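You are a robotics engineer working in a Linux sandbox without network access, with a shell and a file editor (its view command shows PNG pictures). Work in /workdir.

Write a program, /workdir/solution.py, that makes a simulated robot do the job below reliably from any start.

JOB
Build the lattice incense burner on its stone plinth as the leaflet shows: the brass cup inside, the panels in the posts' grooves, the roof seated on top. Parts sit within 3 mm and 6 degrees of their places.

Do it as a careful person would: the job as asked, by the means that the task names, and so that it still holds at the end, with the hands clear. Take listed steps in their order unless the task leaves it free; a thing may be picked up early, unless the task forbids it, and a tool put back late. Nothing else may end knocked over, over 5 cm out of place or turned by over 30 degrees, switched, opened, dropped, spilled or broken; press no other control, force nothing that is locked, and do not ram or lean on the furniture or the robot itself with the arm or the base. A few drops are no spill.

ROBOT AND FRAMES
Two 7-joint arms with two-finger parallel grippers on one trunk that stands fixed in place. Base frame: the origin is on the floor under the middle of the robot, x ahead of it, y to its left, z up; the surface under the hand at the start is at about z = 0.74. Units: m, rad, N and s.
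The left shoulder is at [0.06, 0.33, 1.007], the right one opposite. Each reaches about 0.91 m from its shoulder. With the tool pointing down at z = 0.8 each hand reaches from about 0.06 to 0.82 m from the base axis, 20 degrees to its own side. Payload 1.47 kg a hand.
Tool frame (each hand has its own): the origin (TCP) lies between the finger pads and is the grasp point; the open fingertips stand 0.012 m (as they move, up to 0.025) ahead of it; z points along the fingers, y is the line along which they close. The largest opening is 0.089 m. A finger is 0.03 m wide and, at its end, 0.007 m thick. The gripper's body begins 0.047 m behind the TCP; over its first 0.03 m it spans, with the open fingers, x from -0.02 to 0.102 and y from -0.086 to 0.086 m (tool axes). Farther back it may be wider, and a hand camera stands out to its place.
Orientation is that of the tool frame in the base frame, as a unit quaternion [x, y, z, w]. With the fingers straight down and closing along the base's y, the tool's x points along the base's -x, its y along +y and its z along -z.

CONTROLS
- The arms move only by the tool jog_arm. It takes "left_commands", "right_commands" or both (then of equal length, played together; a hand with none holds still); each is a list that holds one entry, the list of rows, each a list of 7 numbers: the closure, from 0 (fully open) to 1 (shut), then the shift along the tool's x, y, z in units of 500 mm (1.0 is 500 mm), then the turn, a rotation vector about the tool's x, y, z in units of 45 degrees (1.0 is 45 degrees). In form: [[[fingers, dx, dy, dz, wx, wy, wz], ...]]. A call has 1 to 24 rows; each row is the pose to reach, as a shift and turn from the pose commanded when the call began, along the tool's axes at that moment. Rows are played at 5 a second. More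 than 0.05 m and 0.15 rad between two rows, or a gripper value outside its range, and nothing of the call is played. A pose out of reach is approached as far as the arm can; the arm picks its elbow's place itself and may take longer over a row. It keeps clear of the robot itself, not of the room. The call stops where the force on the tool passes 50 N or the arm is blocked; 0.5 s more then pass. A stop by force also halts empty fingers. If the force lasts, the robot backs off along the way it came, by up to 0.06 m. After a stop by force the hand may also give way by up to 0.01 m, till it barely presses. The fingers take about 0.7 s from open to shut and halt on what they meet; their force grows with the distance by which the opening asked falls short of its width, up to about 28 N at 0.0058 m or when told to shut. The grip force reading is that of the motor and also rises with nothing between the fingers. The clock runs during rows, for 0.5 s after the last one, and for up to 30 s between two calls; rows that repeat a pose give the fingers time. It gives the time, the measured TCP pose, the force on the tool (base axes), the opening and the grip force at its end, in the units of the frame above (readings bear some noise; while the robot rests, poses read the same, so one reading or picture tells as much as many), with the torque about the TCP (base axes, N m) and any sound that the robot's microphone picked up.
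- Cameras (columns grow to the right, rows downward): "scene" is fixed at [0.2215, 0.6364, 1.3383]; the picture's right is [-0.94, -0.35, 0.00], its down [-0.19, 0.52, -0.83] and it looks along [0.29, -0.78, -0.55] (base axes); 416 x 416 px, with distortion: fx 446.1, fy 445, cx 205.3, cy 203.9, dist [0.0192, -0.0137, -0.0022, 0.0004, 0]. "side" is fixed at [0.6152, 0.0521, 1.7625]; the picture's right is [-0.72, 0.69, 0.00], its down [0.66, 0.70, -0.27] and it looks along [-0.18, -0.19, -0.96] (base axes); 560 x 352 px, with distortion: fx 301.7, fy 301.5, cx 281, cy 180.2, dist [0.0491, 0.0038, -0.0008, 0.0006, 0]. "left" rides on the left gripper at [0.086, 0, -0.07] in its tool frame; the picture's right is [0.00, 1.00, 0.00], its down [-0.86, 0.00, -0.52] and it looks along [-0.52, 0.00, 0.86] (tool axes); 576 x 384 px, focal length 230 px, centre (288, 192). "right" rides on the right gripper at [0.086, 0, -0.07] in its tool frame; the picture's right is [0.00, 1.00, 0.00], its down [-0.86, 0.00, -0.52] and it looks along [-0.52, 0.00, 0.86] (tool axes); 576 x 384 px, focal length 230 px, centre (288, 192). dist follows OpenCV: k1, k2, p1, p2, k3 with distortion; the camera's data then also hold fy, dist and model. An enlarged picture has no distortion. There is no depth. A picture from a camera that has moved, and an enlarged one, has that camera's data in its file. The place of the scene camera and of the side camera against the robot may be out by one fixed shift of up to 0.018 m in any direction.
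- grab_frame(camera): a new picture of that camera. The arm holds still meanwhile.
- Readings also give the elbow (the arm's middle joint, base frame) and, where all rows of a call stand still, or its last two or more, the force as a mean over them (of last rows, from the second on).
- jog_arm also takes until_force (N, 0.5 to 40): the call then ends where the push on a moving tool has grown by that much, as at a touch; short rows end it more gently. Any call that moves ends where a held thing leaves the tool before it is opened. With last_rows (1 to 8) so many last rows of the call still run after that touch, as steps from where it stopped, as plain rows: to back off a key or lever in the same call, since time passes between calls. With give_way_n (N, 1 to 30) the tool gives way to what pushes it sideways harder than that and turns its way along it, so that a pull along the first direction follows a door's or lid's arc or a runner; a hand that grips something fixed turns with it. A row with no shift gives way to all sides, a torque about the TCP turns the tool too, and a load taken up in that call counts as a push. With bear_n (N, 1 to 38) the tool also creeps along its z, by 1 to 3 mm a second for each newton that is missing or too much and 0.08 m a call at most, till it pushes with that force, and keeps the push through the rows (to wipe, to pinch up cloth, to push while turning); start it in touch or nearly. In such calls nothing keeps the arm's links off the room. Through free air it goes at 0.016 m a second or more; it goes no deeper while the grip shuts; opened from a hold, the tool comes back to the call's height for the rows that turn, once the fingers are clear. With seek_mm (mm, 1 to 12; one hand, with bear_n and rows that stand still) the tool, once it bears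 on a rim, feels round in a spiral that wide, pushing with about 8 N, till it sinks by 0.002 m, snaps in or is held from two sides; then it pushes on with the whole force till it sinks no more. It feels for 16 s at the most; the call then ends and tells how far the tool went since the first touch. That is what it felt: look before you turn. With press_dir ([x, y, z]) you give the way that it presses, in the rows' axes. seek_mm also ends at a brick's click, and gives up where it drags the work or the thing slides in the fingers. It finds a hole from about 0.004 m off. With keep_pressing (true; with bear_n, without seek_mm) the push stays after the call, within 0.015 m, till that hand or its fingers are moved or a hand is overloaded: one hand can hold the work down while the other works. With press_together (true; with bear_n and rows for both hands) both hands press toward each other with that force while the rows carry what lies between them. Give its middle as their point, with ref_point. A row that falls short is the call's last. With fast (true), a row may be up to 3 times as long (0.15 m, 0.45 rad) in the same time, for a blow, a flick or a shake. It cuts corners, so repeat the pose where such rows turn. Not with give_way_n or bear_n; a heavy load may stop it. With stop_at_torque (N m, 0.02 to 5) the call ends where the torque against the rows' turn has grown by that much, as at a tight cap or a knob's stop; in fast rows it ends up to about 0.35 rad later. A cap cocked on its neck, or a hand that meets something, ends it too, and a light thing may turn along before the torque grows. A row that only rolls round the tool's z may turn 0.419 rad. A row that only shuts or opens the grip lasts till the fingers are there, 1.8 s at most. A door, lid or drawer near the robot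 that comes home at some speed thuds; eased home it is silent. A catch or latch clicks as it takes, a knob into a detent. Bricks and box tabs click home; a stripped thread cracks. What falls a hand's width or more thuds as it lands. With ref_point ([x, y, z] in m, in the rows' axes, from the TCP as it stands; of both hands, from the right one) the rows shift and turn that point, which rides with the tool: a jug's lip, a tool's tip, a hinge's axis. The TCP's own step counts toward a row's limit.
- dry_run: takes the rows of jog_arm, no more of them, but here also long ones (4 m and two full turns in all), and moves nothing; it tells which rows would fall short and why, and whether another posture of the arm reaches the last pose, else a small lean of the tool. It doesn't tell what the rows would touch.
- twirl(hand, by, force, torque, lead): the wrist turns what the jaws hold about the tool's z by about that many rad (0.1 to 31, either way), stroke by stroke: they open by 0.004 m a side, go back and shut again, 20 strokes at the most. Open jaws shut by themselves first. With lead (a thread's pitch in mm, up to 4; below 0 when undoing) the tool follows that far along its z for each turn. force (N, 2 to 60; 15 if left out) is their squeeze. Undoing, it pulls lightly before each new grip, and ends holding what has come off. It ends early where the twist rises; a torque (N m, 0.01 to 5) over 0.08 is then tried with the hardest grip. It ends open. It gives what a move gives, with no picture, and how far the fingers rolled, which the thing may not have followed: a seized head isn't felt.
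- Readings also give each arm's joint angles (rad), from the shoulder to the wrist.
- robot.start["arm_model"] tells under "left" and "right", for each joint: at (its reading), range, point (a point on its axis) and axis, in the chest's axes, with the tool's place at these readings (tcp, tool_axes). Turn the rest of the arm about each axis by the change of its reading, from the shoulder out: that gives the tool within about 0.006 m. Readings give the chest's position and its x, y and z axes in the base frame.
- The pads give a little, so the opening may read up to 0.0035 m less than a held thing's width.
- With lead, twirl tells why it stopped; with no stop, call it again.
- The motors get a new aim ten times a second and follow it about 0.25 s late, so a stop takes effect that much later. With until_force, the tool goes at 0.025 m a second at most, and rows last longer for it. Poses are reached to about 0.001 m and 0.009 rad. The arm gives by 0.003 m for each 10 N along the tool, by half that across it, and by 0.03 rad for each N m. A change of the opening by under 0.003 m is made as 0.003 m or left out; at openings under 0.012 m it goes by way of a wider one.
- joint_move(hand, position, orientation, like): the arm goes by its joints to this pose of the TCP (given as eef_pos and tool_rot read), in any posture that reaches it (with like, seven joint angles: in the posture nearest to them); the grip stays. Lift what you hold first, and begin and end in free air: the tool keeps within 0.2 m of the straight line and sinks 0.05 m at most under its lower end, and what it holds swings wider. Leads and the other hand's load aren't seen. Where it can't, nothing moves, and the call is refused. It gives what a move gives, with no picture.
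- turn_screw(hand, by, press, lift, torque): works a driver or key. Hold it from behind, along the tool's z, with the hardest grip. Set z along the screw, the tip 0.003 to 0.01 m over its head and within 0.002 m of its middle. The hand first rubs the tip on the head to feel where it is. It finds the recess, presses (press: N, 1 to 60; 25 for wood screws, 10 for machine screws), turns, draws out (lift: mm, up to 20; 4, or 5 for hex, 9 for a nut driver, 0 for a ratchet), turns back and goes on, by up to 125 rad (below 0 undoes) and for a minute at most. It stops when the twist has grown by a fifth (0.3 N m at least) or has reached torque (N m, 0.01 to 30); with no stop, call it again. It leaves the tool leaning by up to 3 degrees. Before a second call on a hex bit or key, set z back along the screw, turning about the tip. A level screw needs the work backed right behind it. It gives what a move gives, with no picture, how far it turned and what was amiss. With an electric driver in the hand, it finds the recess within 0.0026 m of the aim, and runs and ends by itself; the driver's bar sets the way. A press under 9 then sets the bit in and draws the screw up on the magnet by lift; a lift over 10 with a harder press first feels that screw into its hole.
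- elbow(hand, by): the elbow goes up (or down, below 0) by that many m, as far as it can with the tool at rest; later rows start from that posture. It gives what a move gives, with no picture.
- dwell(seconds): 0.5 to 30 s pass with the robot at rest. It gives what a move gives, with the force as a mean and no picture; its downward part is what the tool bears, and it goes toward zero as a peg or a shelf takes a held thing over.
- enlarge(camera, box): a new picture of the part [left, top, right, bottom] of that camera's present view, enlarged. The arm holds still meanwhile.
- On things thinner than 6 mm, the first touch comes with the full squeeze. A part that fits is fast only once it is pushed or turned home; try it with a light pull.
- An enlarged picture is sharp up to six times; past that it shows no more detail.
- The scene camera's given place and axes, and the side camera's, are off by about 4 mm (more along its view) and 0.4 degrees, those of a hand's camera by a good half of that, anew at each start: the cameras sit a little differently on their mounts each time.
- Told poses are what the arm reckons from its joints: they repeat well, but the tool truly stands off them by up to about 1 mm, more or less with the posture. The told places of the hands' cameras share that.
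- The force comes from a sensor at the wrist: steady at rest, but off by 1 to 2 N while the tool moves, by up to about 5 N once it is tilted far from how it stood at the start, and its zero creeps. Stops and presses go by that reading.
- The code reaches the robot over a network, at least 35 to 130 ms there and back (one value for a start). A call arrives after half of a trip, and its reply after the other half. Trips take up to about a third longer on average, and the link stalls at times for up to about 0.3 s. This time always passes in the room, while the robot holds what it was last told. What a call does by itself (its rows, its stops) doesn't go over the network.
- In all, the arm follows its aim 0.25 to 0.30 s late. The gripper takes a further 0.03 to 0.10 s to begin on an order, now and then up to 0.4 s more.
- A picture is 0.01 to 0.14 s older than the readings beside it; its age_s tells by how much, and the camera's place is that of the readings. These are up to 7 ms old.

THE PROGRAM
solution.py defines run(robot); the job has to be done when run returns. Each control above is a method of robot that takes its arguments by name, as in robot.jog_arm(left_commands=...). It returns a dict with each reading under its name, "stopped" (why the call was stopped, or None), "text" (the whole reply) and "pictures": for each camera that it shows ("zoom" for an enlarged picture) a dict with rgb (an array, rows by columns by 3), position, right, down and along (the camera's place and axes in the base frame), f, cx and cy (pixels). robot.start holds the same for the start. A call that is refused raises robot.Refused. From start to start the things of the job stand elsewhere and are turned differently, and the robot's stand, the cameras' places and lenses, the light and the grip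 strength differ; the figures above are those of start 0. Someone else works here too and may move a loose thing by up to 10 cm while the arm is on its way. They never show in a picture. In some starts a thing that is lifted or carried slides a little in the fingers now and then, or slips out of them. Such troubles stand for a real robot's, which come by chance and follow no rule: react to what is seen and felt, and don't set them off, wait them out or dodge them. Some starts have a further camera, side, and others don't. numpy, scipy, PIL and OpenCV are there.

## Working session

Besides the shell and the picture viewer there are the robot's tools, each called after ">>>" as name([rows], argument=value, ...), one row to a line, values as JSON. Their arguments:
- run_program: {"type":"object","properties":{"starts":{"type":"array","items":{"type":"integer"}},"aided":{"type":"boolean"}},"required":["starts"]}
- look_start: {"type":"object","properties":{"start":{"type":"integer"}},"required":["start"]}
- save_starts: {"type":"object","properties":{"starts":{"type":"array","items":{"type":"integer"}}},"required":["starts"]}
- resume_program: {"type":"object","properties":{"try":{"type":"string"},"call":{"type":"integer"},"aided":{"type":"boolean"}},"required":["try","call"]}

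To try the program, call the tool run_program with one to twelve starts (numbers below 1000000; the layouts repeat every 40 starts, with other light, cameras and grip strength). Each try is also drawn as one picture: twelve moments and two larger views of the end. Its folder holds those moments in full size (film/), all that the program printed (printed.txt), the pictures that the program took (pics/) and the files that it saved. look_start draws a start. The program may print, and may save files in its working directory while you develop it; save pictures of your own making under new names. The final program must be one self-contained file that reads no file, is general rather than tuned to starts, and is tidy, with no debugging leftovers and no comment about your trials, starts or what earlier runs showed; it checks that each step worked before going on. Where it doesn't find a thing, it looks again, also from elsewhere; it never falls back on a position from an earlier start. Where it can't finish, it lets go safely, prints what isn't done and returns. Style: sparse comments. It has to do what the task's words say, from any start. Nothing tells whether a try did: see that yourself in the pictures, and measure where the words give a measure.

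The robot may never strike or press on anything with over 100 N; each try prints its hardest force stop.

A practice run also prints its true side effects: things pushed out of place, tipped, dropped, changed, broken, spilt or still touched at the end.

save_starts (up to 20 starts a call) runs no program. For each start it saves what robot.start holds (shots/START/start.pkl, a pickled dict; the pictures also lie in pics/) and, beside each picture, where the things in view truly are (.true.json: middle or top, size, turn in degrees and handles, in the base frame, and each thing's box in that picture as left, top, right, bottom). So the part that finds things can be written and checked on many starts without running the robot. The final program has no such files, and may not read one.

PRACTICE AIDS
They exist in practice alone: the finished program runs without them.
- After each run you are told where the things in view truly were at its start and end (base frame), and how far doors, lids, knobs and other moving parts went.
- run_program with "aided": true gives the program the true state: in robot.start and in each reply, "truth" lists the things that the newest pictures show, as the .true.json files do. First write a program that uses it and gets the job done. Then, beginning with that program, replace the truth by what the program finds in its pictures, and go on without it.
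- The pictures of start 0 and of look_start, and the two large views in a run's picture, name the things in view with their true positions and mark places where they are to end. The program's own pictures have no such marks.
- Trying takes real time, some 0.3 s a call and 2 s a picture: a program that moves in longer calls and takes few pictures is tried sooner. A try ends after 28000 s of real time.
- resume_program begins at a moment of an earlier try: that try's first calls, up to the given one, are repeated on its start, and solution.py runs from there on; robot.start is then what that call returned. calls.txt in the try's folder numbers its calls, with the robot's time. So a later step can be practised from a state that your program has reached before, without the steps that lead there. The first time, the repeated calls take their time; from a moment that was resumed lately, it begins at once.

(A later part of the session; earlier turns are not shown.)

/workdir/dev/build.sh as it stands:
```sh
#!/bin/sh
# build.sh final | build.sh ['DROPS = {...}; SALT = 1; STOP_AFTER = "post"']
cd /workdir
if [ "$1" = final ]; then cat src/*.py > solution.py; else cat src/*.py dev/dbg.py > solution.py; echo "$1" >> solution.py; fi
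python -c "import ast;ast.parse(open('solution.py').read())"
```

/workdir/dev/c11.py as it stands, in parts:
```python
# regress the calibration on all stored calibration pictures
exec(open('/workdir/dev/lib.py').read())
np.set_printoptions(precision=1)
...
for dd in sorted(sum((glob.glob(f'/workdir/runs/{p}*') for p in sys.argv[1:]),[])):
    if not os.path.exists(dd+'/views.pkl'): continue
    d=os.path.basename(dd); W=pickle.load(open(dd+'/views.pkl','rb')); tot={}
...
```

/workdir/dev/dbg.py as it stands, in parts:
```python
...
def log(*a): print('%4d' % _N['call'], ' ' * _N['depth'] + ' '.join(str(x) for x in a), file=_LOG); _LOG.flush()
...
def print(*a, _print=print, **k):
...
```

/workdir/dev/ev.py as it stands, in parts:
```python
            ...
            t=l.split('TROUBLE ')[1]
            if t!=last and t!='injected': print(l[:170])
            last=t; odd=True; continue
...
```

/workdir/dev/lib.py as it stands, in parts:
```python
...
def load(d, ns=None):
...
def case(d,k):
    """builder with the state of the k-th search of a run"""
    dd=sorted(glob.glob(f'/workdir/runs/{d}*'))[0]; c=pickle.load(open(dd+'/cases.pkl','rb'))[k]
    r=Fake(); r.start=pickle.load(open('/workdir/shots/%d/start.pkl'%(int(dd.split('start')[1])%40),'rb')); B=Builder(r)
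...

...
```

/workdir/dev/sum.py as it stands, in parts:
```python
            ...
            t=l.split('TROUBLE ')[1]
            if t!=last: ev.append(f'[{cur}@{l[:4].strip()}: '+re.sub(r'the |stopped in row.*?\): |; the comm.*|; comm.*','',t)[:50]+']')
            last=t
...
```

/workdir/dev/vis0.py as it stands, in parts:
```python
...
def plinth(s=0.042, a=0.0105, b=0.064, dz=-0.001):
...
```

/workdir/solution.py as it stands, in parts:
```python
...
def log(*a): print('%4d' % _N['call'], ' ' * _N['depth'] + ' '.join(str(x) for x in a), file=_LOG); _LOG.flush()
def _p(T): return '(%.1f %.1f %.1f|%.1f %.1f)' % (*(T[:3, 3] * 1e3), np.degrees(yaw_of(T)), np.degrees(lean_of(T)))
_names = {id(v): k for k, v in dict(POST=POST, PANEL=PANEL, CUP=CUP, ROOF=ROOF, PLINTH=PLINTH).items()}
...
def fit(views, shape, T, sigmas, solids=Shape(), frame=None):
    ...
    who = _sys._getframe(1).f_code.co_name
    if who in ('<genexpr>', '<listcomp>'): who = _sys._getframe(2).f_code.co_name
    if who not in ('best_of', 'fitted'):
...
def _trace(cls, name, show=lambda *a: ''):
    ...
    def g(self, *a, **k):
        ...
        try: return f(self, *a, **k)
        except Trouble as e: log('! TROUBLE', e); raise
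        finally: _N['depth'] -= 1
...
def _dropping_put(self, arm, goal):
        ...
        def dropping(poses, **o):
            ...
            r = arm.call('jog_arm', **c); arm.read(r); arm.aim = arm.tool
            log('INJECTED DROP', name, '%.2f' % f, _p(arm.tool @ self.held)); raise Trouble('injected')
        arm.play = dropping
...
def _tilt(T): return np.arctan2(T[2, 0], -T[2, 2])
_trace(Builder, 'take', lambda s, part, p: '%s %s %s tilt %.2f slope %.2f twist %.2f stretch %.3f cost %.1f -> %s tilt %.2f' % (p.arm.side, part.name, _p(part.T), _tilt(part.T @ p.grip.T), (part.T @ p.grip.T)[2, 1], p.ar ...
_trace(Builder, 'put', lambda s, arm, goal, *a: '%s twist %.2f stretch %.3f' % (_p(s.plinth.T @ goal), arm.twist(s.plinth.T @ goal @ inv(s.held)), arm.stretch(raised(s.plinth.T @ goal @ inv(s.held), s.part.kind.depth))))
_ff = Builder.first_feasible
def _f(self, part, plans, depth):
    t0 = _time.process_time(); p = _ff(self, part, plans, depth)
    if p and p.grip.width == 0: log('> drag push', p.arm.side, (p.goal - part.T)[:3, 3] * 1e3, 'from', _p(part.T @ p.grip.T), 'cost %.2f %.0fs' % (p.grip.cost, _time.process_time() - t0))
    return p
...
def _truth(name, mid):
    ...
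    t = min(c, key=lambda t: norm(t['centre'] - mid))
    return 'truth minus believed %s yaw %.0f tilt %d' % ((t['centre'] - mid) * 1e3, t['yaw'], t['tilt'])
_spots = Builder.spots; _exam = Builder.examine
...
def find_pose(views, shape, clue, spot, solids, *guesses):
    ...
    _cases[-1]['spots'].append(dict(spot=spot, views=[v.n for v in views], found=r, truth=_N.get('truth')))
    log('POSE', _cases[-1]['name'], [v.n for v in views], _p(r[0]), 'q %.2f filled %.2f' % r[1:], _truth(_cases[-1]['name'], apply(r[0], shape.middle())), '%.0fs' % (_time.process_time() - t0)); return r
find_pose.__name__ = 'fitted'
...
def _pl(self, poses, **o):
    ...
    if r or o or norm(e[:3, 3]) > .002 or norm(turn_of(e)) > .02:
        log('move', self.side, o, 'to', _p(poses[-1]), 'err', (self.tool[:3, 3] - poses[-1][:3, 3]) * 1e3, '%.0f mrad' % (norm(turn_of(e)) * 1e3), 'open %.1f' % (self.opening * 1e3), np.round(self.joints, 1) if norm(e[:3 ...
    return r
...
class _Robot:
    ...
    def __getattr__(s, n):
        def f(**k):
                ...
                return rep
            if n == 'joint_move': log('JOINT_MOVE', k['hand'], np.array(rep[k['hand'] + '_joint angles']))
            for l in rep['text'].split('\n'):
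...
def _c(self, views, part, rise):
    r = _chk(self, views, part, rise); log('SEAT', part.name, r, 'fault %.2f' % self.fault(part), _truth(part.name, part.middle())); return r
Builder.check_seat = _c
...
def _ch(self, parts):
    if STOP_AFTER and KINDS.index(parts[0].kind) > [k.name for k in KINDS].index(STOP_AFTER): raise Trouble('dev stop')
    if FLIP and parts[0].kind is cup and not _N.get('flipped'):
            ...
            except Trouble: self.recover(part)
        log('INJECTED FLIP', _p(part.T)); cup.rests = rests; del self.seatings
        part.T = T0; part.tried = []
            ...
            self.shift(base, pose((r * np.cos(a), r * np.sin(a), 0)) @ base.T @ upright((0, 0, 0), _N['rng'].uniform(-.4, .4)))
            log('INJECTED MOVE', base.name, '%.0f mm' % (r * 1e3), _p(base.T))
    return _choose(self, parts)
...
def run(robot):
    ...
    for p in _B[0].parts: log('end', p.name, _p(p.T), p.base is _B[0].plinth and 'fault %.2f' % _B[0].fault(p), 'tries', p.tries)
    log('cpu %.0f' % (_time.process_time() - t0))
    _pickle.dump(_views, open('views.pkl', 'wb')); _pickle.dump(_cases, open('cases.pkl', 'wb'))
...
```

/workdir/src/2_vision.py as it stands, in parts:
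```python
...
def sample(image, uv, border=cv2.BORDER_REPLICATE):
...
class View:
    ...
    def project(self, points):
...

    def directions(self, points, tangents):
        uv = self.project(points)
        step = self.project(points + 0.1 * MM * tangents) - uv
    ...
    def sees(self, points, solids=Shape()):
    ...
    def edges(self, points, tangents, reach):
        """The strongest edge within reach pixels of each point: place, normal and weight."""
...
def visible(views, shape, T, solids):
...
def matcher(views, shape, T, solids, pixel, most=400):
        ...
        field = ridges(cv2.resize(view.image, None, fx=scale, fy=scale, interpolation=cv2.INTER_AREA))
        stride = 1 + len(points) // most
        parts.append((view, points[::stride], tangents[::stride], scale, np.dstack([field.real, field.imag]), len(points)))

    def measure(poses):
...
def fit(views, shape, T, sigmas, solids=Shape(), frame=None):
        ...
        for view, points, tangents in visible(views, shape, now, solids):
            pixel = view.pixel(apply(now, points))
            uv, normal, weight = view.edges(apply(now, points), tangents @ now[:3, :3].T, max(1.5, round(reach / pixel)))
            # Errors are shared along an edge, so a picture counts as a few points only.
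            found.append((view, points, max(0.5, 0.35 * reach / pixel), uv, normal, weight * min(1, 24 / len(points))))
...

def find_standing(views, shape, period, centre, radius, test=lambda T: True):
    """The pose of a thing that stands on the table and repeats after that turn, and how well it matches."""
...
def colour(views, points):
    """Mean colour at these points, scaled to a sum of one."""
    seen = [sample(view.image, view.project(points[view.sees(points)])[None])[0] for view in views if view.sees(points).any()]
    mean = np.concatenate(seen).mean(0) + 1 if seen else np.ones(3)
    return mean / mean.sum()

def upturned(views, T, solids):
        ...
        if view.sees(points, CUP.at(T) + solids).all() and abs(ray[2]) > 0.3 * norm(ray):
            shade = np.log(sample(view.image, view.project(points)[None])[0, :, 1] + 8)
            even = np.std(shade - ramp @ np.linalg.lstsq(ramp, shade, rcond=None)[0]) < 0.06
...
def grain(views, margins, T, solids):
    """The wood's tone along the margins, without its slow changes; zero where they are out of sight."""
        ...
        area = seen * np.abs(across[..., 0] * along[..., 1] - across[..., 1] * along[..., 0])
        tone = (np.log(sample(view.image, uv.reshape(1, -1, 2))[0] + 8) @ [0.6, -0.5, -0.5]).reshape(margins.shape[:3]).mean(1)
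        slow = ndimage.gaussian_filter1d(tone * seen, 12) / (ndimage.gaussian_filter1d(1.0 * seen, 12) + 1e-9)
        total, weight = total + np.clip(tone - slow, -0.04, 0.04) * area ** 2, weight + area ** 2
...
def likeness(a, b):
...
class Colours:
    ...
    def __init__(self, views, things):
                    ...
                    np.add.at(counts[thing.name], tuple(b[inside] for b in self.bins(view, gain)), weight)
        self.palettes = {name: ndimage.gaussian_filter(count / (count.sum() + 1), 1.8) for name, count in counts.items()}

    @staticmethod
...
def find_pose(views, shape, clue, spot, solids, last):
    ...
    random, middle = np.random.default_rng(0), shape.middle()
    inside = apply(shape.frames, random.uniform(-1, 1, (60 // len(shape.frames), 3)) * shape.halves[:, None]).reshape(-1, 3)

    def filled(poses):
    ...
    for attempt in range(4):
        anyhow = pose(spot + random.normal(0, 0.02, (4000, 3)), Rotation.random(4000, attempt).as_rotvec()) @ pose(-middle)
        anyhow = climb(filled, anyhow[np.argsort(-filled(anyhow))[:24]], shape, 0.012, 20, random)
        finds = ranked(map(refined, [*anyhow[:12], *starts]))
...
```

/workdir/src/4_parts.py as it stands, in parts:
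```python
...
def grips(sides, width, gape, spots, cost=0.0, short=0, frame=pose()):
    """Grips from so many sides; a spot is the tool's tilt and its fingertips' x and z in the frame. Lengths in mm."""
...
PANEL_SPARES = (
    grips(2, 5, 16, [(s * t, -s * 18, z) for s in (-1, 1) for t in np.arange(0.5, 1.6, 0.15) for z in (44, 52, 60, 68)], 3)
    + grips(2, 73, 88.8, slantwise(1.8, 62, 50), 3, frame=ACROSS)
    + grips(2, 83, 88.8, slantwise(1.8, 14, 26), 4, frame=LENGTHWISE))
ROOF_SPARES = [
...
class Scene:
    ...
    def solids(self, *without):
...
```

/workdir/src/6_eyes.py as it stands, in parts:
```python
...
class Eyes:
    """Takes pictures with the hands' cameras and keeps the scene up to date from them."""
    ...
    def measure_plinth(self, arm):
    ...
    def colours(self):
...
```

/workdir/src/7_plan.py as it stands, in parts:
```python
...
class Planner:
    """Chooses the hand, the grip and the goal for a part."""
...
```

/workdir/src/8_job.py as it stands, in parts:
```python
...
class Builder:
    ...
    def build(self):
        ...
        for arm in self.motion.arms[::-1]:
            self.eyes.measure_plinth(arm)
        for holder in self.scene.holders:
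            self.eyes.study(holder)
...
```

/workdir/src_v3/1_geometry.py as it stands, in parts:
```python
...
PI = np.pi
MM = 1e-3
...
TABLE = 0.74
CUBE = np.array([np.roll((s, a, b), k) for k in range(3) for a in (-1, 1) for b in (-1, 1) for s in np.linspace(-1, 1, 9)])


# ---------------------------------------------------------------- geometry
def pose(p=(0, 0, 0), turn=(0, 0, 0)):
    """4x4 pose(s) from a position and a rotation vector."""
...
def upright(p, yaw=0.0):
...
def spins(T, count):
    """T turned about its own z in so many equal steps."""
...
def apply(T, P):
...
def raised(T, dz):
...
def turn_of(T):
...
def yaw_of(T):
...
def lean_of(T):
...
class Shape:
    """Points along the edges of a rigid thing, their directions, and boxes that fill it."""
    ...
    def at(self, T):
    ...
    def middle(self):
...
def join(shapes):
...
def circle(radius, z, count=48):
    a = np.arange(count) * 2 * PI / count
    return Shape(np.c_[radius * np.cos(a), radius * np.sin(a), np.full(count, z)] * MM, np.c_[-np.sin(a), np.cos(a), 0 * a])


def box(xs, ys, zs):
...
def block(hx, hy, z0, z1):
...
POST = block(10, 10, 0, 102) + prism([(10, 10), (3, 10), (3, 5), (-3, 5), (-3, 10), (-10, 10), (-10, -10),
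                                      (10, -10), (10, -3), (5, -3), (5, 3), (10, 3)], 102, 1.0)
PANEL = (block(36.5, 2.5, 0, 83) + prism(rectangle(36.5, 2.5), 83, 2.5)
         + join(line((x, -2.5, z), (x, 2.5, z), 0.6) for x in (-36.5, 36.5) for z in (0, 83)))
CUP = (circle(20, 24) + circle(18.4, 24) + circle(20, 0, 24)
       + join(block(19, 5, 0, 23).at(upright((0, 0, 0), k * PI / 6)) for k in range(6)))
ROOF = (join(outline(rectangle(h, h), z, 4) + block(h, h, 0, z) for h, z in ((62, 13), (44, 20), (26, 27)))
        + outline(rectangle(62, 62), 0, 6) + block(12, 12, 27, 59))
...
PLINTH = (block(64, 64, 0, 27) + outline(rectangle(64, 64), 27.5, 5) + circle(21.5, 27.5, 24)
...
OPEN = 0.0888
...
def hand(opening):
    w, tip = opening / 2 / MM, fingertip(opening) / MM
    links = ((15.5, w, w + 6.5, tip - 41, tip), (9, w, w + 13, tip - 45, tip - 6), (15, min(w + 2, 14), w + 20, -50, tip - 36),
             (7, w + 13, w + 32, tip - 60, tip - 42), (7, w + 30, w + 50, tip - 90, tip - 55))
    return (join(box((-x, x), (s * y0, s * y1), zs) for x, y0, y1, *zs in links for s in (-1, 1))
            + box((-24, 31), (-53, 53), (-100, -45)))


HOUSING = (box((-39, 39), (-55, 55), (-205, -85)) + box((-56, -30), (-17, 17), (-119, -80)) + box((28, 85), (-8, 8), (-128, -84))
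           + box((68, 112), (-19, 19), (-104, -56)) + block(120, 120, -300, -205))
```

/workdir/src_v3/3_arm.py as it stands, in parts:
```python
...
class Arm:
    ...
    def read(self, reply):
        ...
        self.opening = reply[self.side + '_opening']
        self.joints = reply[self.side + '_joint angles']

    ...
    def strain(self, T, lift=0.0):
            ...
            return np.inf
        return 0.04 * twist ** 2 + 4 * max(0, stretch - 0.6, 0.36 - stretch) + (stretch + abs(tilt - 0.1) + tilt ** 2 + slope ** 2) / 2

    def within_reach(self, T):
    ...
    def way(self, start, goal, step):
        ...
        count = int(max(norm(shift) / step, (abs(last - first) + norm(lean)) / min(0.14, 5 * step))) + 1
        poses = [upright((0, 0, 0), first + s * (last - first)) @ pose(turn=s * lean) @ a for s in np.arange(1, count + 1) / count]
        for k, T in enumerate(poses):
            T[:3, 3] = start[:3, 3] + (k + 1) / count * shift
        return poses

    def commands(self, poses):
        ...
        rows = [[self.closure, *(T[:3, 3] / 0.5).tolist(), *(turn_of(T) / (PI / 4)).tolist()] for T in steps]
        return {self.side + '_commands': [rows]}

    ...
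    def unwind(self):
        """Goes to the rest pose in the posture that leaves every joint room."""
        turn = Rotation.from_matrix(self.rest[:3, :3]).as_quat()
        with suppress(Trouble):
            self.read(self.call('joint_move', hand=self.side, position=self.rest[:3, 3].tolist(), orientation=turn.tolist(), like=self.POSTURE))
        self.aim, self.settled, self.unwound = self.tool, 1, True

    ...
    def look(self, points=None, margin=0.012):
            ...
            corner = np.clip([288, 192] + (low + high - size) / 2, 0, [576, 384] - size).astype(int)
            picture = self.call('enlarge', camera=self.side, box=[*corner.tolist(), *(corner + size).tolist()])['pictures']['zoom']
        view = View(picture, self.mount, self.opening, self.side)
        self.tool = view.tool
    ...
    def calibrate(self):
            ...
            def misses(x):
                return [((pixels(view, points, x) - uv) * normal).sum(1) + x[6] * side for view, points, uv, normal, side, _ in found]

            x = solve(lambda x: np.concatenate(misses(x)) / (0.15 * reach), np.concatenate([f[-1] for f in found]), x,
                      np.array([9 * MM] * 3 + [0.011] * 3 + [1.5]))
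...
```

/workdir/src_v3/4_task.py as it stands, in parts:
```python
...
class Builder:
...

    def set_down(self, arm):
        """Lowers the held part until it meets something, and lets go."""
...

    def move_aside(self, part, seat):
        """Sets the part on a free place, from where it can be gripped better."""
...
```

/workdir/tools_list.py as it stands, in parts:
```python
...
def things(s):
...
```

```bash
cd /workdir; cat > dev/sub.py <<'E'
def sub(f,a,b,n=1):
    s=open(f).read(); assert s.count(a)==n,(f,a,s.count(a)); open(f,'w').write(s.replace(a,b))
g,v,a,p,m,e,pl,j,d=['/workdir/'+x for x in ('src/1_geometry.py','src/2_vision.py','src/3_arm.py','src/4_parts.py','src/5_motion.py','src/6_eyes.py','src/7_plan.py','src/8_job.py','dev/dbg.py')]
E
python - <<'E'
exec(open('/workdir/dev/sub.py').read())
sub(g,"""CUBE = np.array([np.roll((s, a, b), k) for k in range(3) for a in (-1, 1) for b in (-1, 1) for s in np.linspace(-1, 1, 9)])
""","""CUBE = np.array([np.roll((s, a, b), k)
                 for k in range(3) for a in (-1, 1) for b in (-1, 1) for s in np.linspace(-1, 1, 9)])
""")
sub(g,"""    return Shape(np.c_[radius * np.cos(a), radius * np.sin(a), np.full(count, z)] * MM, np.c_[-np.sin(a), np.cos(a), 0 * a])
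""","""    points = np.c_[radius * np.cos(a), radius * np.sin(a), np.full(count, z)]
    return Shape(points * MM, np.c_[-np.sin(a), np.cos(a), 0 * a])
""")
sub(g,"""    links = ((15.5, w, w + 6.5, tip - 41, tip), (9, w, w + 13, tip - 45, tip - 6), (15, min(w + 2, 14), w + 20, -50, tip - 36),
             (7, w + 13, w + 32, tip - 60, tip - 42), (7, w + 30, w + 50, tip - 90, tip - 55))
""","""    links = ((15.5, w, w + 6.5, tip - 41, tip), (9, w, w + 13, tip - 45, tip - 6),
             (15, min(w + 2, 14), w + 20, -50, tip - 36), (7, w + 13, w + 32, tip - 60, tip - 42),
             (7, w + 30, w + 50, tip - 90, tip - 55))
""")
sub(g,"""HOUSING = (box((-39, 39), (-55, 55), (-205, -85)) + box((-56, -30), (-17, 17), (-119, -80)) + box((28, 85), (-8, 8), (-128, -84))
           + box((68, 112), (-19, 19), (-104, -56)) + block(120, 120, -300, -205))
""","""HOUSING = (box((-39, 39), (-55, 55), (-205, -85)) + box((-56, -30), (-17, 17), (-119, -80))
           + box((28, 85), (-8, 8), (-128, -84)) + box((68, 112), (-19, 19), (-104, -56)) + block(120, 120, -300, -205))
""")
sub(v,"""        stride = 1 + len(points) // most
        parts.append((view, points[::stride], tangents[::stride], scale, np.dstack([field.real, field.imag]), len(points)))
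""","""        field, stride = np.dstack([field.real, field.imag]), 1 + len(points) // most
        parts.append((view, points[::stride], tangents[::stride], scale, field, len(points)))
""")
sub(v,"""            pixel = view.pixel(apply(now, points))
            uv, normal, weight = view.edges(apply(now, points), tangents @ now[:3, :3].T, max(1.5, round(reach / pixel)))
""","""            placed = apply(now, points)
            pixel = view.pixel(placed)
            uv, normal, weight = view.edges(placed, tangents @ now[:3, :3].T, max(1.5, round(reach / pixel)))
""")
sub(v,"""    seen = [sample(view.image, view.project(points[view.sees(points)])[None])[0] for view in views if view.sees(points).any()]
    mean = np.concatenate(seen).mean(0) + 1 if seen else np.ones(3)
""","""    seen = np.concatenate([view.pixels(points)[view.sees(points)] for view in views])
    mean = seen.mean(0) + 1 if len(seen) else np.ones(3)
""")
sub(v,"""    def directions(self, points, tangents):
""","""    def colours(self, points):
        return sample(self.image, self.project(points)[None])[0]

    def directions(self, points, tangents):
""")
sub(v,"view.pixels(points)[","view.colours(points)[")
sub(v,"np.log(sample(view.image, view.project(points)[None])[0, :, 1] + 8)","np.log(view.colours(points)[:, 1] + 8)")
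sub(v,"""        tone = (np.log(sample(view.image, uv.reshape(1, -1, 2))[0] + 8) @ [0.6, -0.5, -0.5]).reshape(margins.shape[:3]).mean(1)
""","""        tone = (np.log(view.colours(points) + 8) @ [0.6, -0.5, -0.5]).reshape(margins.shape[:3]).mean(1)
""")
sub(v,"""        self.palettes = {name: ndimage.gaussian_filter(count / (count.sum() + 1), 1.8) for name, count in counts.items()}
""","""        self.palettes = {name: ndimage.gaussian_filter(n / (n.sum() + 1), 1.8) for name, n in counts.items()}
""")
sub(v,"""    inside = apply(shape.frames, random.uniform(-1, 1, (60 // len(shape.frames), 3)) * shape.halves[:, None]).reshape(-1, 3)
""","""    shares = random.uniform(-1, 1, (60 // len(shape.frames), 3))
    inside = apply(shape.frames, shares * shape.halves[:, None]).reshape(-1, 3)
""")
sub(v,"""        anyhow = pose(spot + random.normal(0, 0.02, (4000, 3)), Rotation.random(4000, attempt).as_rotvec()) @ pose(-middle)
""","""        places, turns = spot + random.normal(0, 0.02, (4000, 3)), Rotation.random(4000, attempt).as_rotvec()
        anyhow = pose(places, turns) @ pose(-middle)
""")
sub(a,"""        return 0.04 * twist ** 2 + 4 * max(0, stretch - 0.6, 0.36 - stretch) + (stretch + abs(tilt - 0.1) + tilt ** 2 + slope ** 2) / 2
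""","""        near_limits = 0.04 * twist ** 2 + 4 * max(0, stretch - 0.6, 0.36 - stretch)
        return near_limits + (stretch + abs(tilt - 0.1) + tilt ** 2 + slope ** 2) / 2
""")
sub(a,"""        poses = [upright((0, 0, 0), first + s * (last - first)) @ pose(turn=s * lean) @ a for s in np.arange(1, count + 1) / count]
        for k, T in enumerate(poses):
            T[:3, 3] = start[:3, 3] + (k + 1) / count * shift
        return poses
""","""        a[:3, 3] = 0
        return [upright(start[:3, 3] + s * shift, first + s * (last - first)) @ pose(turn=s * lean) @ a
                for s in np.arange(1, count + 1) / count]
""")
sub(a,"""        turn = Rotation.from_matrix(self.rest[:3, :3]).as_quat()
        with suppress(Trouble):
            self.read(self.call('joint_move', hand=self.side, position=self.rest[:3, 3].tolist(), orientation=turn.tolist(), like=self.POSTURE))
""","""        place, turn = self.rest[:3, 3].tolist(), Rotation.from_matrix(self.rest[:3, :3]).as_quat().tolist()
        with suppress(Trouble):
            self.read(self.call('joint_move', hand=self.side, position=place, orientation=turn, like=self.POSTURE))
""")
sub(a,"""            picture = self.call('enlarge', camera=self.side, box=[*corner.tolist(), *(corner + size).tolist()])['pictures']['zoom']
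""","""            part = np.r_[corner, corner + size].tolist()
            picture = self.call('enlarge', camera=self.side, box=part)['pictures']['zoom']
""")
sub(a,"""                return [((pixels(view, points, x) - uv) * normal).sum(1) + x[6] * side for view, points, uv, normal, side, _ in found]
""","""                return [((pixels(view, points, x) - uv) * normal).sum(1) + x[6] * side
                        for view, points, uv, normal, side, _ in found]
""")
sub(p,"""    grips(2, 5, 16, [(s * t, -s * 18, z) for s in (-1, 1) for t in np.arange(0.5, 1.6, 0.15) for z in (44, 52, 60, 68)], 3)
""","""    grips(2, 5, 16, [(s * t, -s * 18, z) for s in (-1, 1) for t in np.arange(0.5, 1.6, 0.15)
                     for z in (44, 52, 60, 68)], 3)
""")
sub(j,"""            self.eyes.measure_plinth(arm)
        for holder""","""            with suppress(Trouble):
                self.eyes.measure_plinth(arm)
        for holder""")
E
cat > dev/names.py <<'E'
# undefined / unused names and attributes
import ast, builtins, symtable, sys, re, collections
src=open('/workdir/solution.py').read(); tree=ast.parse(src)
top=symtable.symtable(src,'s','exec'); G={s.get_name() for s in top.get_symbols() if s.is_assigned() or s.is_imported() or s.is_namespace()}
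used=collections.Counter()
def walk(t,path):
    for s in t.get_symbols():
        n=s.get_name()
        if s.is_global() and s.is_referenced():
            used[n]+=1
            if n not in G and not hasattr(builtins,n): print('UNDEFINED',path,n)
        if t is not top and s.is_local() and not s.is_referenced() and not s.is_namespace() and t.get_type()=='function' and n not in('_','self'):
            if not any(n in [x.get_name() for x in c.get_symbols()] for c in alldesc(t)): print('unused local',path,n)
        if t is not top and t.get_type()=='function' and s.is_local() and n in G: print('shadows',path,n)
    for c in t.get_children(): walk(c,path+'.'+c.get_name())
def alldesc(t):
    for c in t.get_children(): yield c; yield from alldesc(c)
walk(top,'')
print('unused globals',[n for n in G if not used[n]])
defs=set(); loads=set()
for n in ast.walk(tree):
    if isinstance(n,ast.ClassDef):
        for b in n.body:
            if isinstance(b,ast.FunctionDef): defs.add(b.name)
            if isinstance(b,ast.Assign): defs|={t.id for t in b.targets}
    if isinstance(n,ast.Attribute): (defs if isinstance(n.ctx,ast.Store) else loads).add(n.attr)
print('attrs never read',sorted(d for d in defs-loads if not d.startswith('__')))
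print('attrs not ours',sorted(loads-defs))
E
dev/build.sh final; python dev/names.py; awk 'length>120{print FILENAME":"FNR": "$0}' src/*.py; python -c "import solution"
```

```text
shadows .pose turn
unused local .spins T
shadows .spins k
unused local .Shape.__add__.genexpr .0
shadows .Shape.entry a
shadows .Shape.entry b
shadows .Shape.near reach
shadows .Shape.gap a
shadows .Shape.gap b
shadows .line a
shadows .line b
shadows .outline z
unused local .outline.genexpr .0
shadows .outline.genexpr a
shadows .outline.genexpr b
shadows .rectangle x
shadows .circle z
shadows .circle a
shadows .block z0
shadows .block z1
unused local .prism.genexpr .0
unused local .strips y
unused local .strips x
shadows .strips x
unused local .strips z
shadows .strips z
shadows .strips s
unused local .genexpr .0
shadows .genexpr x
shadows .genexpr z
unused local .genexpr .0
shadows .genexpr k
unused local .genexpr .0
shadows .genexpr z
unused local .genexpr .0
shadows .genexpr i
shadows .genexpr j
unused local .genexpr .0
unused local .hand.genexpr .0
shadows .hand.genexpr x
shadows .hand.genexpr y0
shadows .hand.genexpr y1
shadows .hand.genexpr s
shadows .View.__init__ k
shadows .View.edges reach
shadows .View.edges a
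shadows .View.edges b
shadows .View.edges k
unused local .View.edges.genexpr .0
shadows .View.edges.genexpr k
unused local .visible solids
unused local .visible placed
unused local .matcher.measure.genexpr .0
shadows .matcher.lambda k
unused local .levers offsets
shadows .levers k
unused local .search.genexpr .0
shadows .search.genexpr s
shadows .solve x
shadows .fit x
shadows .fit reach
shadows .fit.moved x
shadows .fit.residuals x
unused local .fit.residuals M
shadows .sweep z
unused local .lambda T
unused local .colour points
shadows .upturned z
unused local .upturned.genexpr .0
shadows .likeness a
shadows .likeness b
shadows .Colours.__init__ k
unused local .Colours.__init__.genexpr .0
shadows .Colours.__init__.genexpr b
unused local .Colours.bins.genexpr .0
unused local .Colours.clue owner
shadows .Colours.clue k
shadows .find_pose turn
shadows .Arm.way a
shadows .Arm.way b
shadows .Arm.way s
shadows .Arm.can_follow a
shadows .Arm.can_follow b
shadows .Arm.unwind turn
shadows .Arm.play k
shadows .Arm.calibrate x
shadows .Arm.calibrate reach
shadows .Arm.calibrate s
shadows .Arm.calibrate.pixels x
unused local .Arm.calibrate.misses x
shadows .Arm.calibrate.misses x
shadows .Arm.calibrate.lambda x
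unused local .Arm.calibrate.genexpr .0
unused local .grips gape
unused local .grips cost
unused local .grips short
shadows .grips short
unused local .grips frame
unused local .grips back
unused local .grips tools
shadows .grips x
shadows .grips z
unused local .from_above z
shadows .from_above z
shadows .from_above t
unused local .slantwise x
shadows .slantwise x
unused local .slantwise zs
shadows .slantwise s
shadows .slantwise t
shadows .slantwise z
unused local .all_round zs
shadows .all_round t
shadows .all_round z
shadows .Kind.__init__ grips
unused local .Kind.__init__ spare
unused local .Kind.__init__ faces
shadows .Kind.__init__ turn
shadows .Kind.__init__ grip
shadows .Thing.settle.lambda a
shadows .Load.__init__ grip
unused local .Scene.known without
unused local .Scene.solids.genexpr .0
unused local .Scene.members base
unused local .Scene.loaded.genexpr .0
shadows .Scene.fault turn
shadows .Scene.mouth turn
unused local .apart.genexpr .0
shadows .apart.genexpr a
shadows .apart.genexpr b
shadows .Motion.go z
shadows .Motion.go a
shadows .Motion.go b
unused local .Motion.go.genexpr .0
unused local .Motion.go.genexpr .0
shadows .Eyes.ring turn
unused local .Eyes.survey x
shadows .Eyes.survey x
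unused local .Eyes.survey ys
unused local .Eyes.survey kind
shadows .Eyes.survey t
unused local .Eyes.survey.genexpr .0
unused local .Eyes.survey.genexpr .0
unused local .Eyes.survey.genexpr .0
shadows .Eyes.locate turn
unused local .Eyes.study.genexpr .0
unused local .Eyes.inspect rise
unused local .Eyes.spots.genexpr .0
unused local .Eyes.way_up.genexpr .0
unused local .Eyes.seek shift
unused local .Eyes.seek.genexpr .0
shadows .Planner.plans grips
shadows .Planner.plans grip
unused local .Planner.plans.genexpr .0
unused local .Planner.plans.genexpr .0
unused local .Planner.pushes.promise shape
unused local .Planner.pushes.promise.genexpr .0
unused local .Planner.pushes.genexpr .0
unused local .Planner.pokes body
shadows .Planner.pokes z
shadows .Planner.choose s
unused local .Planner.choose.genexpr .0
unused local .Planner.choose.lambda.genexpr .0
shadows .Planner.choose.lambda.genexpr s
shadows .Planner.first_feasible grip
unused local .Planner.first_feasible.genexpr .0
shadows .Builder.take grip
shadows .Builder.put short
unused local .Builder.build.genexpr .0
unused local .run.genexpr .0
unused globals ['run']
attrs never read []
attrs not ours ['BORDER_CONSTANT', 'BORDER_REPLICATE', 'GaussianBlur', 'INTER_AREA', 'INTER_LINEAR', 'Refused', 'Sobel', '_replace', 'abs', 'add', 'all', 'angle', 'append', 'arange', 'arccos', 'arctan2', 'argmax', 'argmin', 'argsort', 'array', 'as_matrix', 'as_quat', 'as_rotvec', 'asarray', 'astype', 'binary_dilation', 'binary_erosion', 'c_', 'ceil', 'chain', 'clip', 'complex64', 'concatenate', 'conj', 'cos', 'cost', 'cross', 'default_rng', 'delete', 'diag', 'dstack', 'erode', 'eye', 'fft2', 'float32', 'from_matrix', 'from_quat', 'from_rotvec', 'full', 'gape', 'gaussian_filter', 'gaussian_filter1d', 'geomspace', 'get', 'goal', 'gradient',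 'heapify', 'heappop', 'heappush', 'hypot', 'ifft2', 'imag', 'index', 'indices', 'inf', 'integers', 'isfinite', 'islice', 'items', 'join', 'linalg', 'linspace', 'log', 'lstsq', 'max', 'maximum', 'maximum_filter', 'mean', 'median', 'meshgrid', 'min', 'minimum', 'minimum_filter1d', 'moveaxis', 'ndim', 'normal', 'ones', 'outer', 'percentile', 'permutations', 'pi', 'product', 'ptp', 'r_', 'radians', 'random', 'real', 'remap', 'reshape', 'resize', 'roll', 'short', 'sin', 'solve', 'sqrt', 'stack', 'start', 'std', 'sum', 'swapaxes', 'tile', 'tolist', 'transpose', 'uniform', 'unique', 'unravel_index', 'values', 'where', 'width', 'zeros', 'zeros_like']
```

```bash
cd /workdir; cat > dev/dbg.py <<'E'


# ================= development only
import sys as _sys, time as _time, pickle as _pickle, traceback as _tb
DROPS = {}      # kind name -> how many of them to drop
SALT = 0
STOP_AFTER = None
FLIP = False
FAKE = {}      # index of a base -> after how many seated parts its belief is shifted
np.set_printoptions(precision=2, suppress=True, linewidth=200)
_LOG = open('log.txt', 'w'); _N = dict(call=0, pic=0, fit=0, depth=0)
def log(*a): print('%4d' % _N['call'], ' ' * _N['depth'] + ' '.join(str(x) for x in a), file=_LOG); _LOG.flush()
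def _p(T): return '(%.1f %.1f %.1f|%.1f %.1f)' % (*(T[:3, 3] * 1e3), np.degrees(yaw_of(T)), np.degrees(lean_of(T)))
_names = {id(v): k for k, v in dict(POST=POST, PANEL=PANEL, CUP=CUP, ROOF=ROOF, PLINTH=PLINTH).items()}
_fit = fit
def fit(views, shape, T, sigmas, solids=Shape(), frame=None):
    R, q = _fit(views, shape, T, sigmas, solids, frame)
    who = _sys._getframe(1).f_code.co_name
    if who in ('<genexpr>', '<listcomp>'): who = _sys._getframe(2).f_code.co_name
    if who not in ('find_standing', 'fitted'):
        F = T if frame is None else frame; d = inv(F) @ R @ inv(T) @ F
        log('fit', who, _names.get(id(shape), '?'), 'pic', [v.n for v in views], 'q %.2f' % q, _p(R), 'd', np.r_[d[:3, 3], turn_of(d)] * 1e3)
        _mark(views, shape, R, solids)
    return R, q
def _mark(views, shape, R, solids):
    for v, P, _t in visible(views, shape, R, solids): v.marks.append(v.project(apply(R, P)))
_vinit = View.__init__; _views = []; _cases = []
def _init(self, picture, mount, opening, side):
    _vinit(self, picture, mount, opening, side); self.n = _N['pic']; _N['pic'] += 1; self.marks = []
    _views.append(dict(n=self.n, jpg=cv2.imencode('.jpg', picture['rgb'][:, :, ::-1], [1, 97])[1], pic={k: v for k, v in picture.items() if k != 'rgb'}, mount=mount, opening=opening, side=side, marks=self.marks, call=_N['call']))
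View.__init__ = _init
def _trace(cls, name, show=lambda *a: ''):
    f = getattr(cls, name)
    def g(self, *a, **k):
        log('>', name, show(self, *a)); _N['depth'] += 1
        try: return f(self, *a, **k)
        except Trouble as e: log('! TROUBLE', e); raise
        finally: _N['depth'] -= 1
    setattr(cls, name, g)
_put = Builder.put
def _dropping_put(self, goal):
    sc = self.scene; load = sc.load; arm, part = load.arm, load.part; name = part.name
    if DROPS.get(name, 0) > 0 and part.tries == 1 and _N['rng'].random() < (1 if name in ('cup', 'roof') else DROPS[name] / (4 - sum(p.kind is part.kind for p in sc.members(sc.plinth)))):
        DROPS[name] -= 1; f = _N['rng'].uniform(0.1, 1.0); a = arm.aim[:2, 3]; b = (sc.plinth.T @ goal @ inv(load.T))[:2, 3]
        play = arm.play
        def dropping(poses, **o):
            past = [k for k, T in enumerate(poses) if (T[:2, 3] - a) @ (b - a) / norm(b - a) ** 2 >= f]
            if not past: return play(poses, **o)
            del arm.play
            poses = (poses + poses[-1:] * 3)[:past[0] + 3]
            if len(poses) > 24: play(poses[:-24]); poses = poses[-24:]
            c = arm.commands(poses)
            for row in c[arm.side + '_commands'][0][-3:]: row[0] = max(0, 1 - (load.grip.width + .008) / OPEN)
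            r = arm.call('jog_arm', **c); arm.read(r); arm.aim = arm.tool
            log('INJECTED DROP', name, '%.2f' % f, _p(load.pose())); raise Trouble('injected')
        arm.play = dropping
    try: return _put(self, goal)
    finally: arm.__dict__.pop('play', None)
Builder.put = _dropping_put
for _n in ('sight', 'survey', 'seek', 'study', 'measure_plinth', 'inspect', 'release', 'let_go', 'set_down', 'move_aside', 'park', 'examine', 'install'):
    for _c in (Builder, Eyes, Motion):
        if hasattr(_c, _n): _trace(_c, _n, lambda s, *a: ' '.join(str(np.round(x.joints, 1)) for x in _B[0].motion.arms))
def _tilt(T): return np.arctan2(T[2, 0], -T[2, 2])
_trace(Builder, 'take', lambda s, part, p: '%s %s %s tilt %.2f slope %.2f twist %.2f stretch %.3f cost %.1f -> %s tilt %.2f' % (p.arm.side, part.name, _p(part.T), _tilt(part.T @ p.grip.T), (part.T @ p.grip.T)[2, 1], p.arm.twist(part.T @ p.grip.T), p.arm.stretch(part.T @ p.grip.T), p.grip.cost, _p(p.goal), _tilt(p.goal @ p.grip.T)))
def _sp(s, goal):
    L = s.scene.load; G = s.scene.plinth.T @ goal
    return '%s twist %.2f stretch %.3f' % (_p(G), L.arm.twist(G @ inv(L.T)), L.arm.stretch(raised(G @ inv(L.T), L.part.kind.depth)))
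_trace(Builder, 'put', _sp)
_ff = Planner.first_feasible
def _f(self, part, plans, depth):
    t0 = _time.process_time(); p = _ff(self, part, plans, depth)
    if p and p.grip.width == 0: log('> drag push', p.arm.side, (p.goal - part.T)[:3, 3] * 1e3, 'from', _p(part.T @ p.grip.T), 'cost %.2f %.0fs' % (p.grip.cost, _time.process_time() - t0))
    return p
Planner.first_feasible = _f
_best = find_standing
def find_standing(views, shape, *a, **k):
    T, q = _best(views, shape, *a, **k); log('best_of', _names.get(id(shape), '?'), 'q %.2f' % q, None if T is None else _p(T), [v.n for v in views]); return T, q
def _truth(name, mid):
    c = [t for t in _N.get('truth', []) if name in t['name']]
    if not c: return ''
    t = min(c, key=lambda t: norm(t['centre'] - mid))
    return 'truth minus believed %s yaw %.0f tilt %d' % ((t['centre'] - mid) * 1e3, t['yaw'], t['tilt'])
_spots = Eyes.spots; _exam = Eyes.examine
def _e(self, part, spot):
    _cases.append(dict(name=part.name, views=_N.get('over', list(range(6))), things=[(t.name, t.T) for t in self.scene.known(part)], first=[(t.name, t.T) for t in self.at_first[1]], area=self.scene.area, guess=part.T, spots=[], call=_N['call']))
    return _exam(self, part, spot)
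Eyes.examine = _e
def _s(self, views, part):
    _N['over'] = [v.n for v in views]
    for s in _spots(self, views, part):
        log('SPOT', s * 1e3, _truth(part.name, s)); yield s
Eyes.spots = _s
_fp = find_pose
def find_pose(views, shape, clue, spot, solids, *guesses):
    t0 = _time.process_time(); r = _fp(views, shape, clue, spot, solids, *guesses); _mark(views, shape, r[0], solids)
    _cases[-1]['spots'].append(dict(spot=spot, views=[v.n for v in views], found=r, truth=_N.get('truth')))
    log('POSE', _cases[-1]['name'], [v.n for v in views], _p(r[0]), 'q %.2f filled %.2f' % r[1:], _truth(_cases[-1]['name'], apply(r[0], shape.middle())), '%.0fs' % (_time.process_time() - t0)); return r
_play = Arm.play
def _pl(self, poses, **o):
    r = _play(self, poses, **o)
    e = inv(poses[-1]) @ self.tool
    if r or o or norm(e[:3, 3]) > .002 or norm(turn_of(e)) > .02:
        log('move', self.side, o, 'to', _p(poses[-1]), 'err', (self.tool[:3, 3] - poses[-1][:3, 3]) * 1e3, '%.0f mrad' % (norm(turn_of(e)) * 1e3), 'open %.1f' % (self.opening * 1e3), np.round(self.joints, 1) if norm(e[:3, 3]) > .01 and not o else '', (r or '')[:110].replace('the force on the tool changed by as much as was asked', 'TOUCH').split('; the comm')[0])
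    return r
Arm.play = _pl
class _Robot:
    def __init__(s, r): s.r, s.start, s.Refused = r, r.start, r.Refused
    def __getattr__(s, n):
        def f(**k):
            _N['call'] += 1; rep = getattr(s.r, n)(**k)
            if n == 'dry_run':
                if 'short' in rep['text']: log('DRY', rep['text'][:200].replace('\n', ' '))
                return rep
            if n == 'joint_move': log('JOINT_MOVE', k['hand'], np.array(rep[k['hand'] + '_joint angles']))
            for l in rep['text'].split('\n'):
                if l and not l.startswith(('left', 'right', 'chest', 'time', 'truth', 'stopped')) and n == 'jog_arm': log('TEXT', l[:200])
            if rep.get('truth'):
                _N['truth'] = rep['truth']; L = _B and _B[0].scene.load
                if L and n == 'enlarge' and k['camera'] == L.arm.side and _sys._getframe(3).f_code.co_name == 'sight':
                    T = L.pose(); s_ = _truth(L.part.name, apply(T, L.part.kind.middle))
                    if s_ != _N.get('tag'): log('TRUTH', L.part.name, s_, _p(T))
                    _N['tag'] = s_
            return rep
        return f
_cal = Arm.calibrate
def _ca(self):
    old = self.mount; _cal(self); d = inv(old) @ self.mount; log('CALIB', self.side, '%.2f' % self.misfit, np.r_[d[:3, 3], turn_of(d)] * 1e3)
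Arm.calibrate = _ca
_loc = Eyes.locate
def _l(self, views, part, *a, **k):
    try: _loc(self, views, part, *a, **k)
    finally: log('LOCATE', part.name, _truth(part.name, part.middle()), _p(part.T))
Eyes.locate = _l
_study = Eyes.study; _ring = Eyes.ring; _wu = Eyes.way_up; _refs = {}
def _r(self, *a):
    _N['ring'] = _ring(self, *a); return _N['ring']
Eyes.ring = _r
def _st(self, holder):
    _study(self, holder); sc = self.scene
    for p in sc.members(holder): _refs[id(p)] = dict(views=[v.n for v in _N['ring']], T=p.T, things=[(t.name, t.T) for t in sc.known(p)], index=sc.parts.index(p))
Eyes.study = _st
def _w(self, views, part, T):
    R = _wu(self, views, part, T); _cases[-1]['ref'] = _refs.get(id(part)); _cases[-1]['up'] = R
    if part.grain is not None:
        log('WAY', part.name, np.array([likeness(grain(views, part.kind.margins, S, self.scene.solids(part) + part.shape.at(S)), part.grain) for f in part.kind.flips for S in spins(R @ f, part.kind.turns)]), _p(R), _truth(part.name, apply(R, part.kind.middle)))
    return R
Eyes.way_up = _w
_chk = Eyes.sits_well
def _c(self, views, part, rise):
    r = _chk(self, views, part, rise); log('SEAT', part.name, r, 'fault %.2f' % self.scene.fault(part), _truth(part.name, part.middle())); return r
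Eyes.sits_well = _c
_choose = Planner.choose
def _ch(self, parts):
    b, sc = _B[0], self.scene
    if STOP_AFTER and KINDS.index(parts[0].kind) > [k.name for k in KINDS].index(STOP_AFTER): raise Trouble('dev stop')
    if FLIP and parts[0].kind is cup and not _N.get('flipped'):
        _N['flipped'] = True; part = parts[0]; T0 = part.T; rests = cup.rests
        cup.rests = [[grounded(CUP, pose(turn=(PI, 0, 0)) @ pose(-cup.middle))], rests[1]]
        self.seatings = lambda p, s: iter([1] if p.T[2, 2] < -0.9 else [])
        for _ in range(6):
            if part.T[2, 2] < -0.9: break
            try: b.move_aside(part, CUP_SEAT)
            except Trouble: b.recover(part)
        log('INJECTED FLIP', _p(part.T)); cup.rests = rests; del self.seatings
        part.T = T0; part.past_grips = []
    n = len(sc.members(sc.plinth))
    for k, when in list(FAKE.items()):
        if n >= when:
            del FAKE[k]; base = sc.things[k]; a = _N['rng'].uniform(0, 7); r = _N['rng'].uniform(.02, .1)
            sc.shift(base, pose((r * np.cos(a), r * np.sin(a), 0)) @ base.T @ upright((0, 0, 0), _N['rng'].uniform(-.4, .4)))
            log('INJECTED MOVE', base.name, '%.0f mm' % (r * 1e3), _p(base.T))
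    return _choose(self, parts)
Planner.choose = _ch
_run = run; _binit = Builder.__init__; _B = []
def _bi(self, robot): _binit(self, robot); _B.append(self)
Builder.__init__ = _bi
def print(*a, _print=print, **k):
    if 'file' in k: _print(*a, **k)
    else: log('PRINT', *a)
def run(robot):
    t0 = _time.process_time(); _N['rng'] = np.random.default_rng(SALT + int(robot.start['pictures']['scene']['rgb'][::7, ::7].sum()))
    try: _run(_Robot(robot))
    except Exception: log(_tb.format_exc())
    sc = _B[0].scene
    for p in sc.parts: log('end', p.name, _p(p.T), p.base is sc.plinth and 'fault %.2f' % sc.fault(p), 'tries', p.tries)
    log('cpu %.0f' % (_time.process_time() - t0))
    _pickle.dump(_views, open('views.pkl', 'wb')); _pickle.dump(_cases, open('cases.pkl', 'wb'))
E
dev/build.sh 'DROPS.update(cup=1,post=1,panel=1,roof=1); SALT=7'; cd /tmp && python -c "import sys; sys.path.insert(0,'/workdir'); import solution"; rm -f /tmp/log.txt
```

```text
(no output)
```

>>> run_program(starts=[58,59], aided=true)

```text
start 58: the program ran to its end; ended at 1127 s after 757 calls; force stops 0; side effects: none; picture: runs/031_start58/film.png
truly, at the start (base frame, m): brass ash cup middle [0.495, 0.077, 0.752], turned 15.0 degrees; grooved post middle [0.674, 0.45, 0.797], turned -98.0 degrees; grooved post middle [0.666, 0.386, 0.797], turned -8.0 degrees; grooved post middle [0.657, 0.321, 0.797], turned -98.0 degrees; grooved post middle [0.648, 0.257, 0.797], turned 172.0 degrees; lattice panel middle [0.589, -0.086, 0.787], turned 11.0 degrees; lattice panel middle [0.597, -0.129, 0.787], turned 11.0 degrees; lattice panel middle [0.606, -0.173, 0.787], turned 11.0 degrees; lattice panel middle [0.614, -0.216, 0.787], turned 11.0 degrees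; stepped roof middle [0.537, 0.371, 0.769], turned -82.0 degrees; panel holder middle [0.601, -0.151, 0.753], turned -79.0 degrees; stone plinth middle [0.64, 0.11, 0.754], turned -90.0 degrees; black thumb nut middle [0.51, 0.71, 0.752], turned -90.0 degrees; brass collar middle [0.51, 0.8, 0.744], turned -90.0 degrees; leaflet middle [0.86, 0.022, 0.873], turned -94.0 degrees
truly, at the end (base frame, m): brass ash cup middle [0.641, 0.11, 0.774], turned 10.0 degrees; grooved post middle [0.682, 0.068, 0.801], turned 90.0 degrees; grooved post middle [0.598, 0.068, 0.801], turned 0.0 degrees; grooved post middle [0.598, 0.152, 0.801], turned -90.0 degrees; grooved post middle [0.682, 0.152, 0.801], turned 180.0 degrees; lattice panel middle [0.682, 0.109, 0.809], turned -90.0 degrees; lattice panel middle [0.641, 0.068, 0.809], turned 0.0 degrees; lattice panel middle [0.64, 0.152, 0.809], turned -1.0 degrees; lattice panel middle [0.598, 0.111, 0.809], turned 90.0 degrees; stepped roof middle [0.641, 0.109, 0.874], turned -90.0 degrees; black thumb nut middle [0.51, 0.71, 0.752], turned -90.0 degrees; carousel disc middle [0.627, -0.69, 0.765], turned -70.0 degrees; swivel cover middle [0.6, 0.73, 0.746], turned -87.0 degrees; brass collar middle [0.51, 0.8, 0.744], turned -90.0 degrees; dark tier middle [0.7, 0.73, 0.751], turned -93.0 degrees

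start 59: the program ran to its end; ended at 1370 s after 837 calls; force stops 0; side effects: none; picture: runs/031_start59/film.png
truly, at the start (base frame, m): brass ash cup middle [0.549, -0.087, 0.752], turned -70.0 degrees; grooved post middle [0.754, 0.431, 0.797], turned -86.0 degrees; grooved post middle [0.758, 0.366, 0.797], turned 4.0 degrees; grooved post middle [0.762, 0.301, 0.797], turned -86.0 degrees; grooved post middle [0.766, 0.236, 0.797], turned -176.0 degrees; lattice panel middle [0.669, -0.082, 0.787], turned 1.0 degrees; lattice panel middle [0.67, -0.126, 0.787], turned 1.0 degrees; lattice panel middle [0.671, -0.17, 0.787], turned 1.0 degrees; lattice panel middle [0.672, -0.214, 0.787], turned 1.0 degrees; stepped roof middle [0.565, 0.219, 0.769], turned -179.0 degrees; carousel disc middle [0.677, -0.74, 0.765], turned -70.0 degrees; black thumb nut middle [0.56, 0.66, 0.752], turned -90.0 degrees; brass collar middle [0.56, 0.75, 0.744], turned -90.0 degrees; swivel cover middle [0.65, 0.68, 0.746], turned -87.0 degrees
truly, at the end (base frame, m): brass ash cup middle [0.691, 0.06, 0.774], turned -60.0 degrees; grooved post middle [0.732, 0.103, 0.801], turned 180.0 degrees; grooved post middle [0.648, 0.018, 0.801], turned 0.0 degrees; grooved post middle [0.648, 0.103, 0.801], turned -90.0 degrees; grooved post middle [0.732, 0.018, 0.801], turned 90.0 degrees; lattice panel middle [0.69, 0.103, 0.81], turned -1.0 degrees; lattice panel middle [0.732, 0.06, 0.809], turned -90.0 degrees; lattice panel middle [0.648, 0.061, 0.81], turned 91.0 degrees; lattice panel middle [0.69, 0.018, 0.809], turned -1.0 degrees; stepped roof middle [0.671, 0.085, 0.879], turned -180.0 degrees; black thumb nut middle [0.56, 0.66, 0.752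], turned -90.0 degrees; brass collar middle [0.56, 0.75, 0.744], turned -90.0 degrees; swivel cover middle [0.65, 0.68, 0.746], turned -87.0 degrees; carousel disc middle [0.677, -0.74, 0.765], turned -70.0 degrees; dark tier middle [0.75, 0.68, 0.751], turned -93.0 degrees
```

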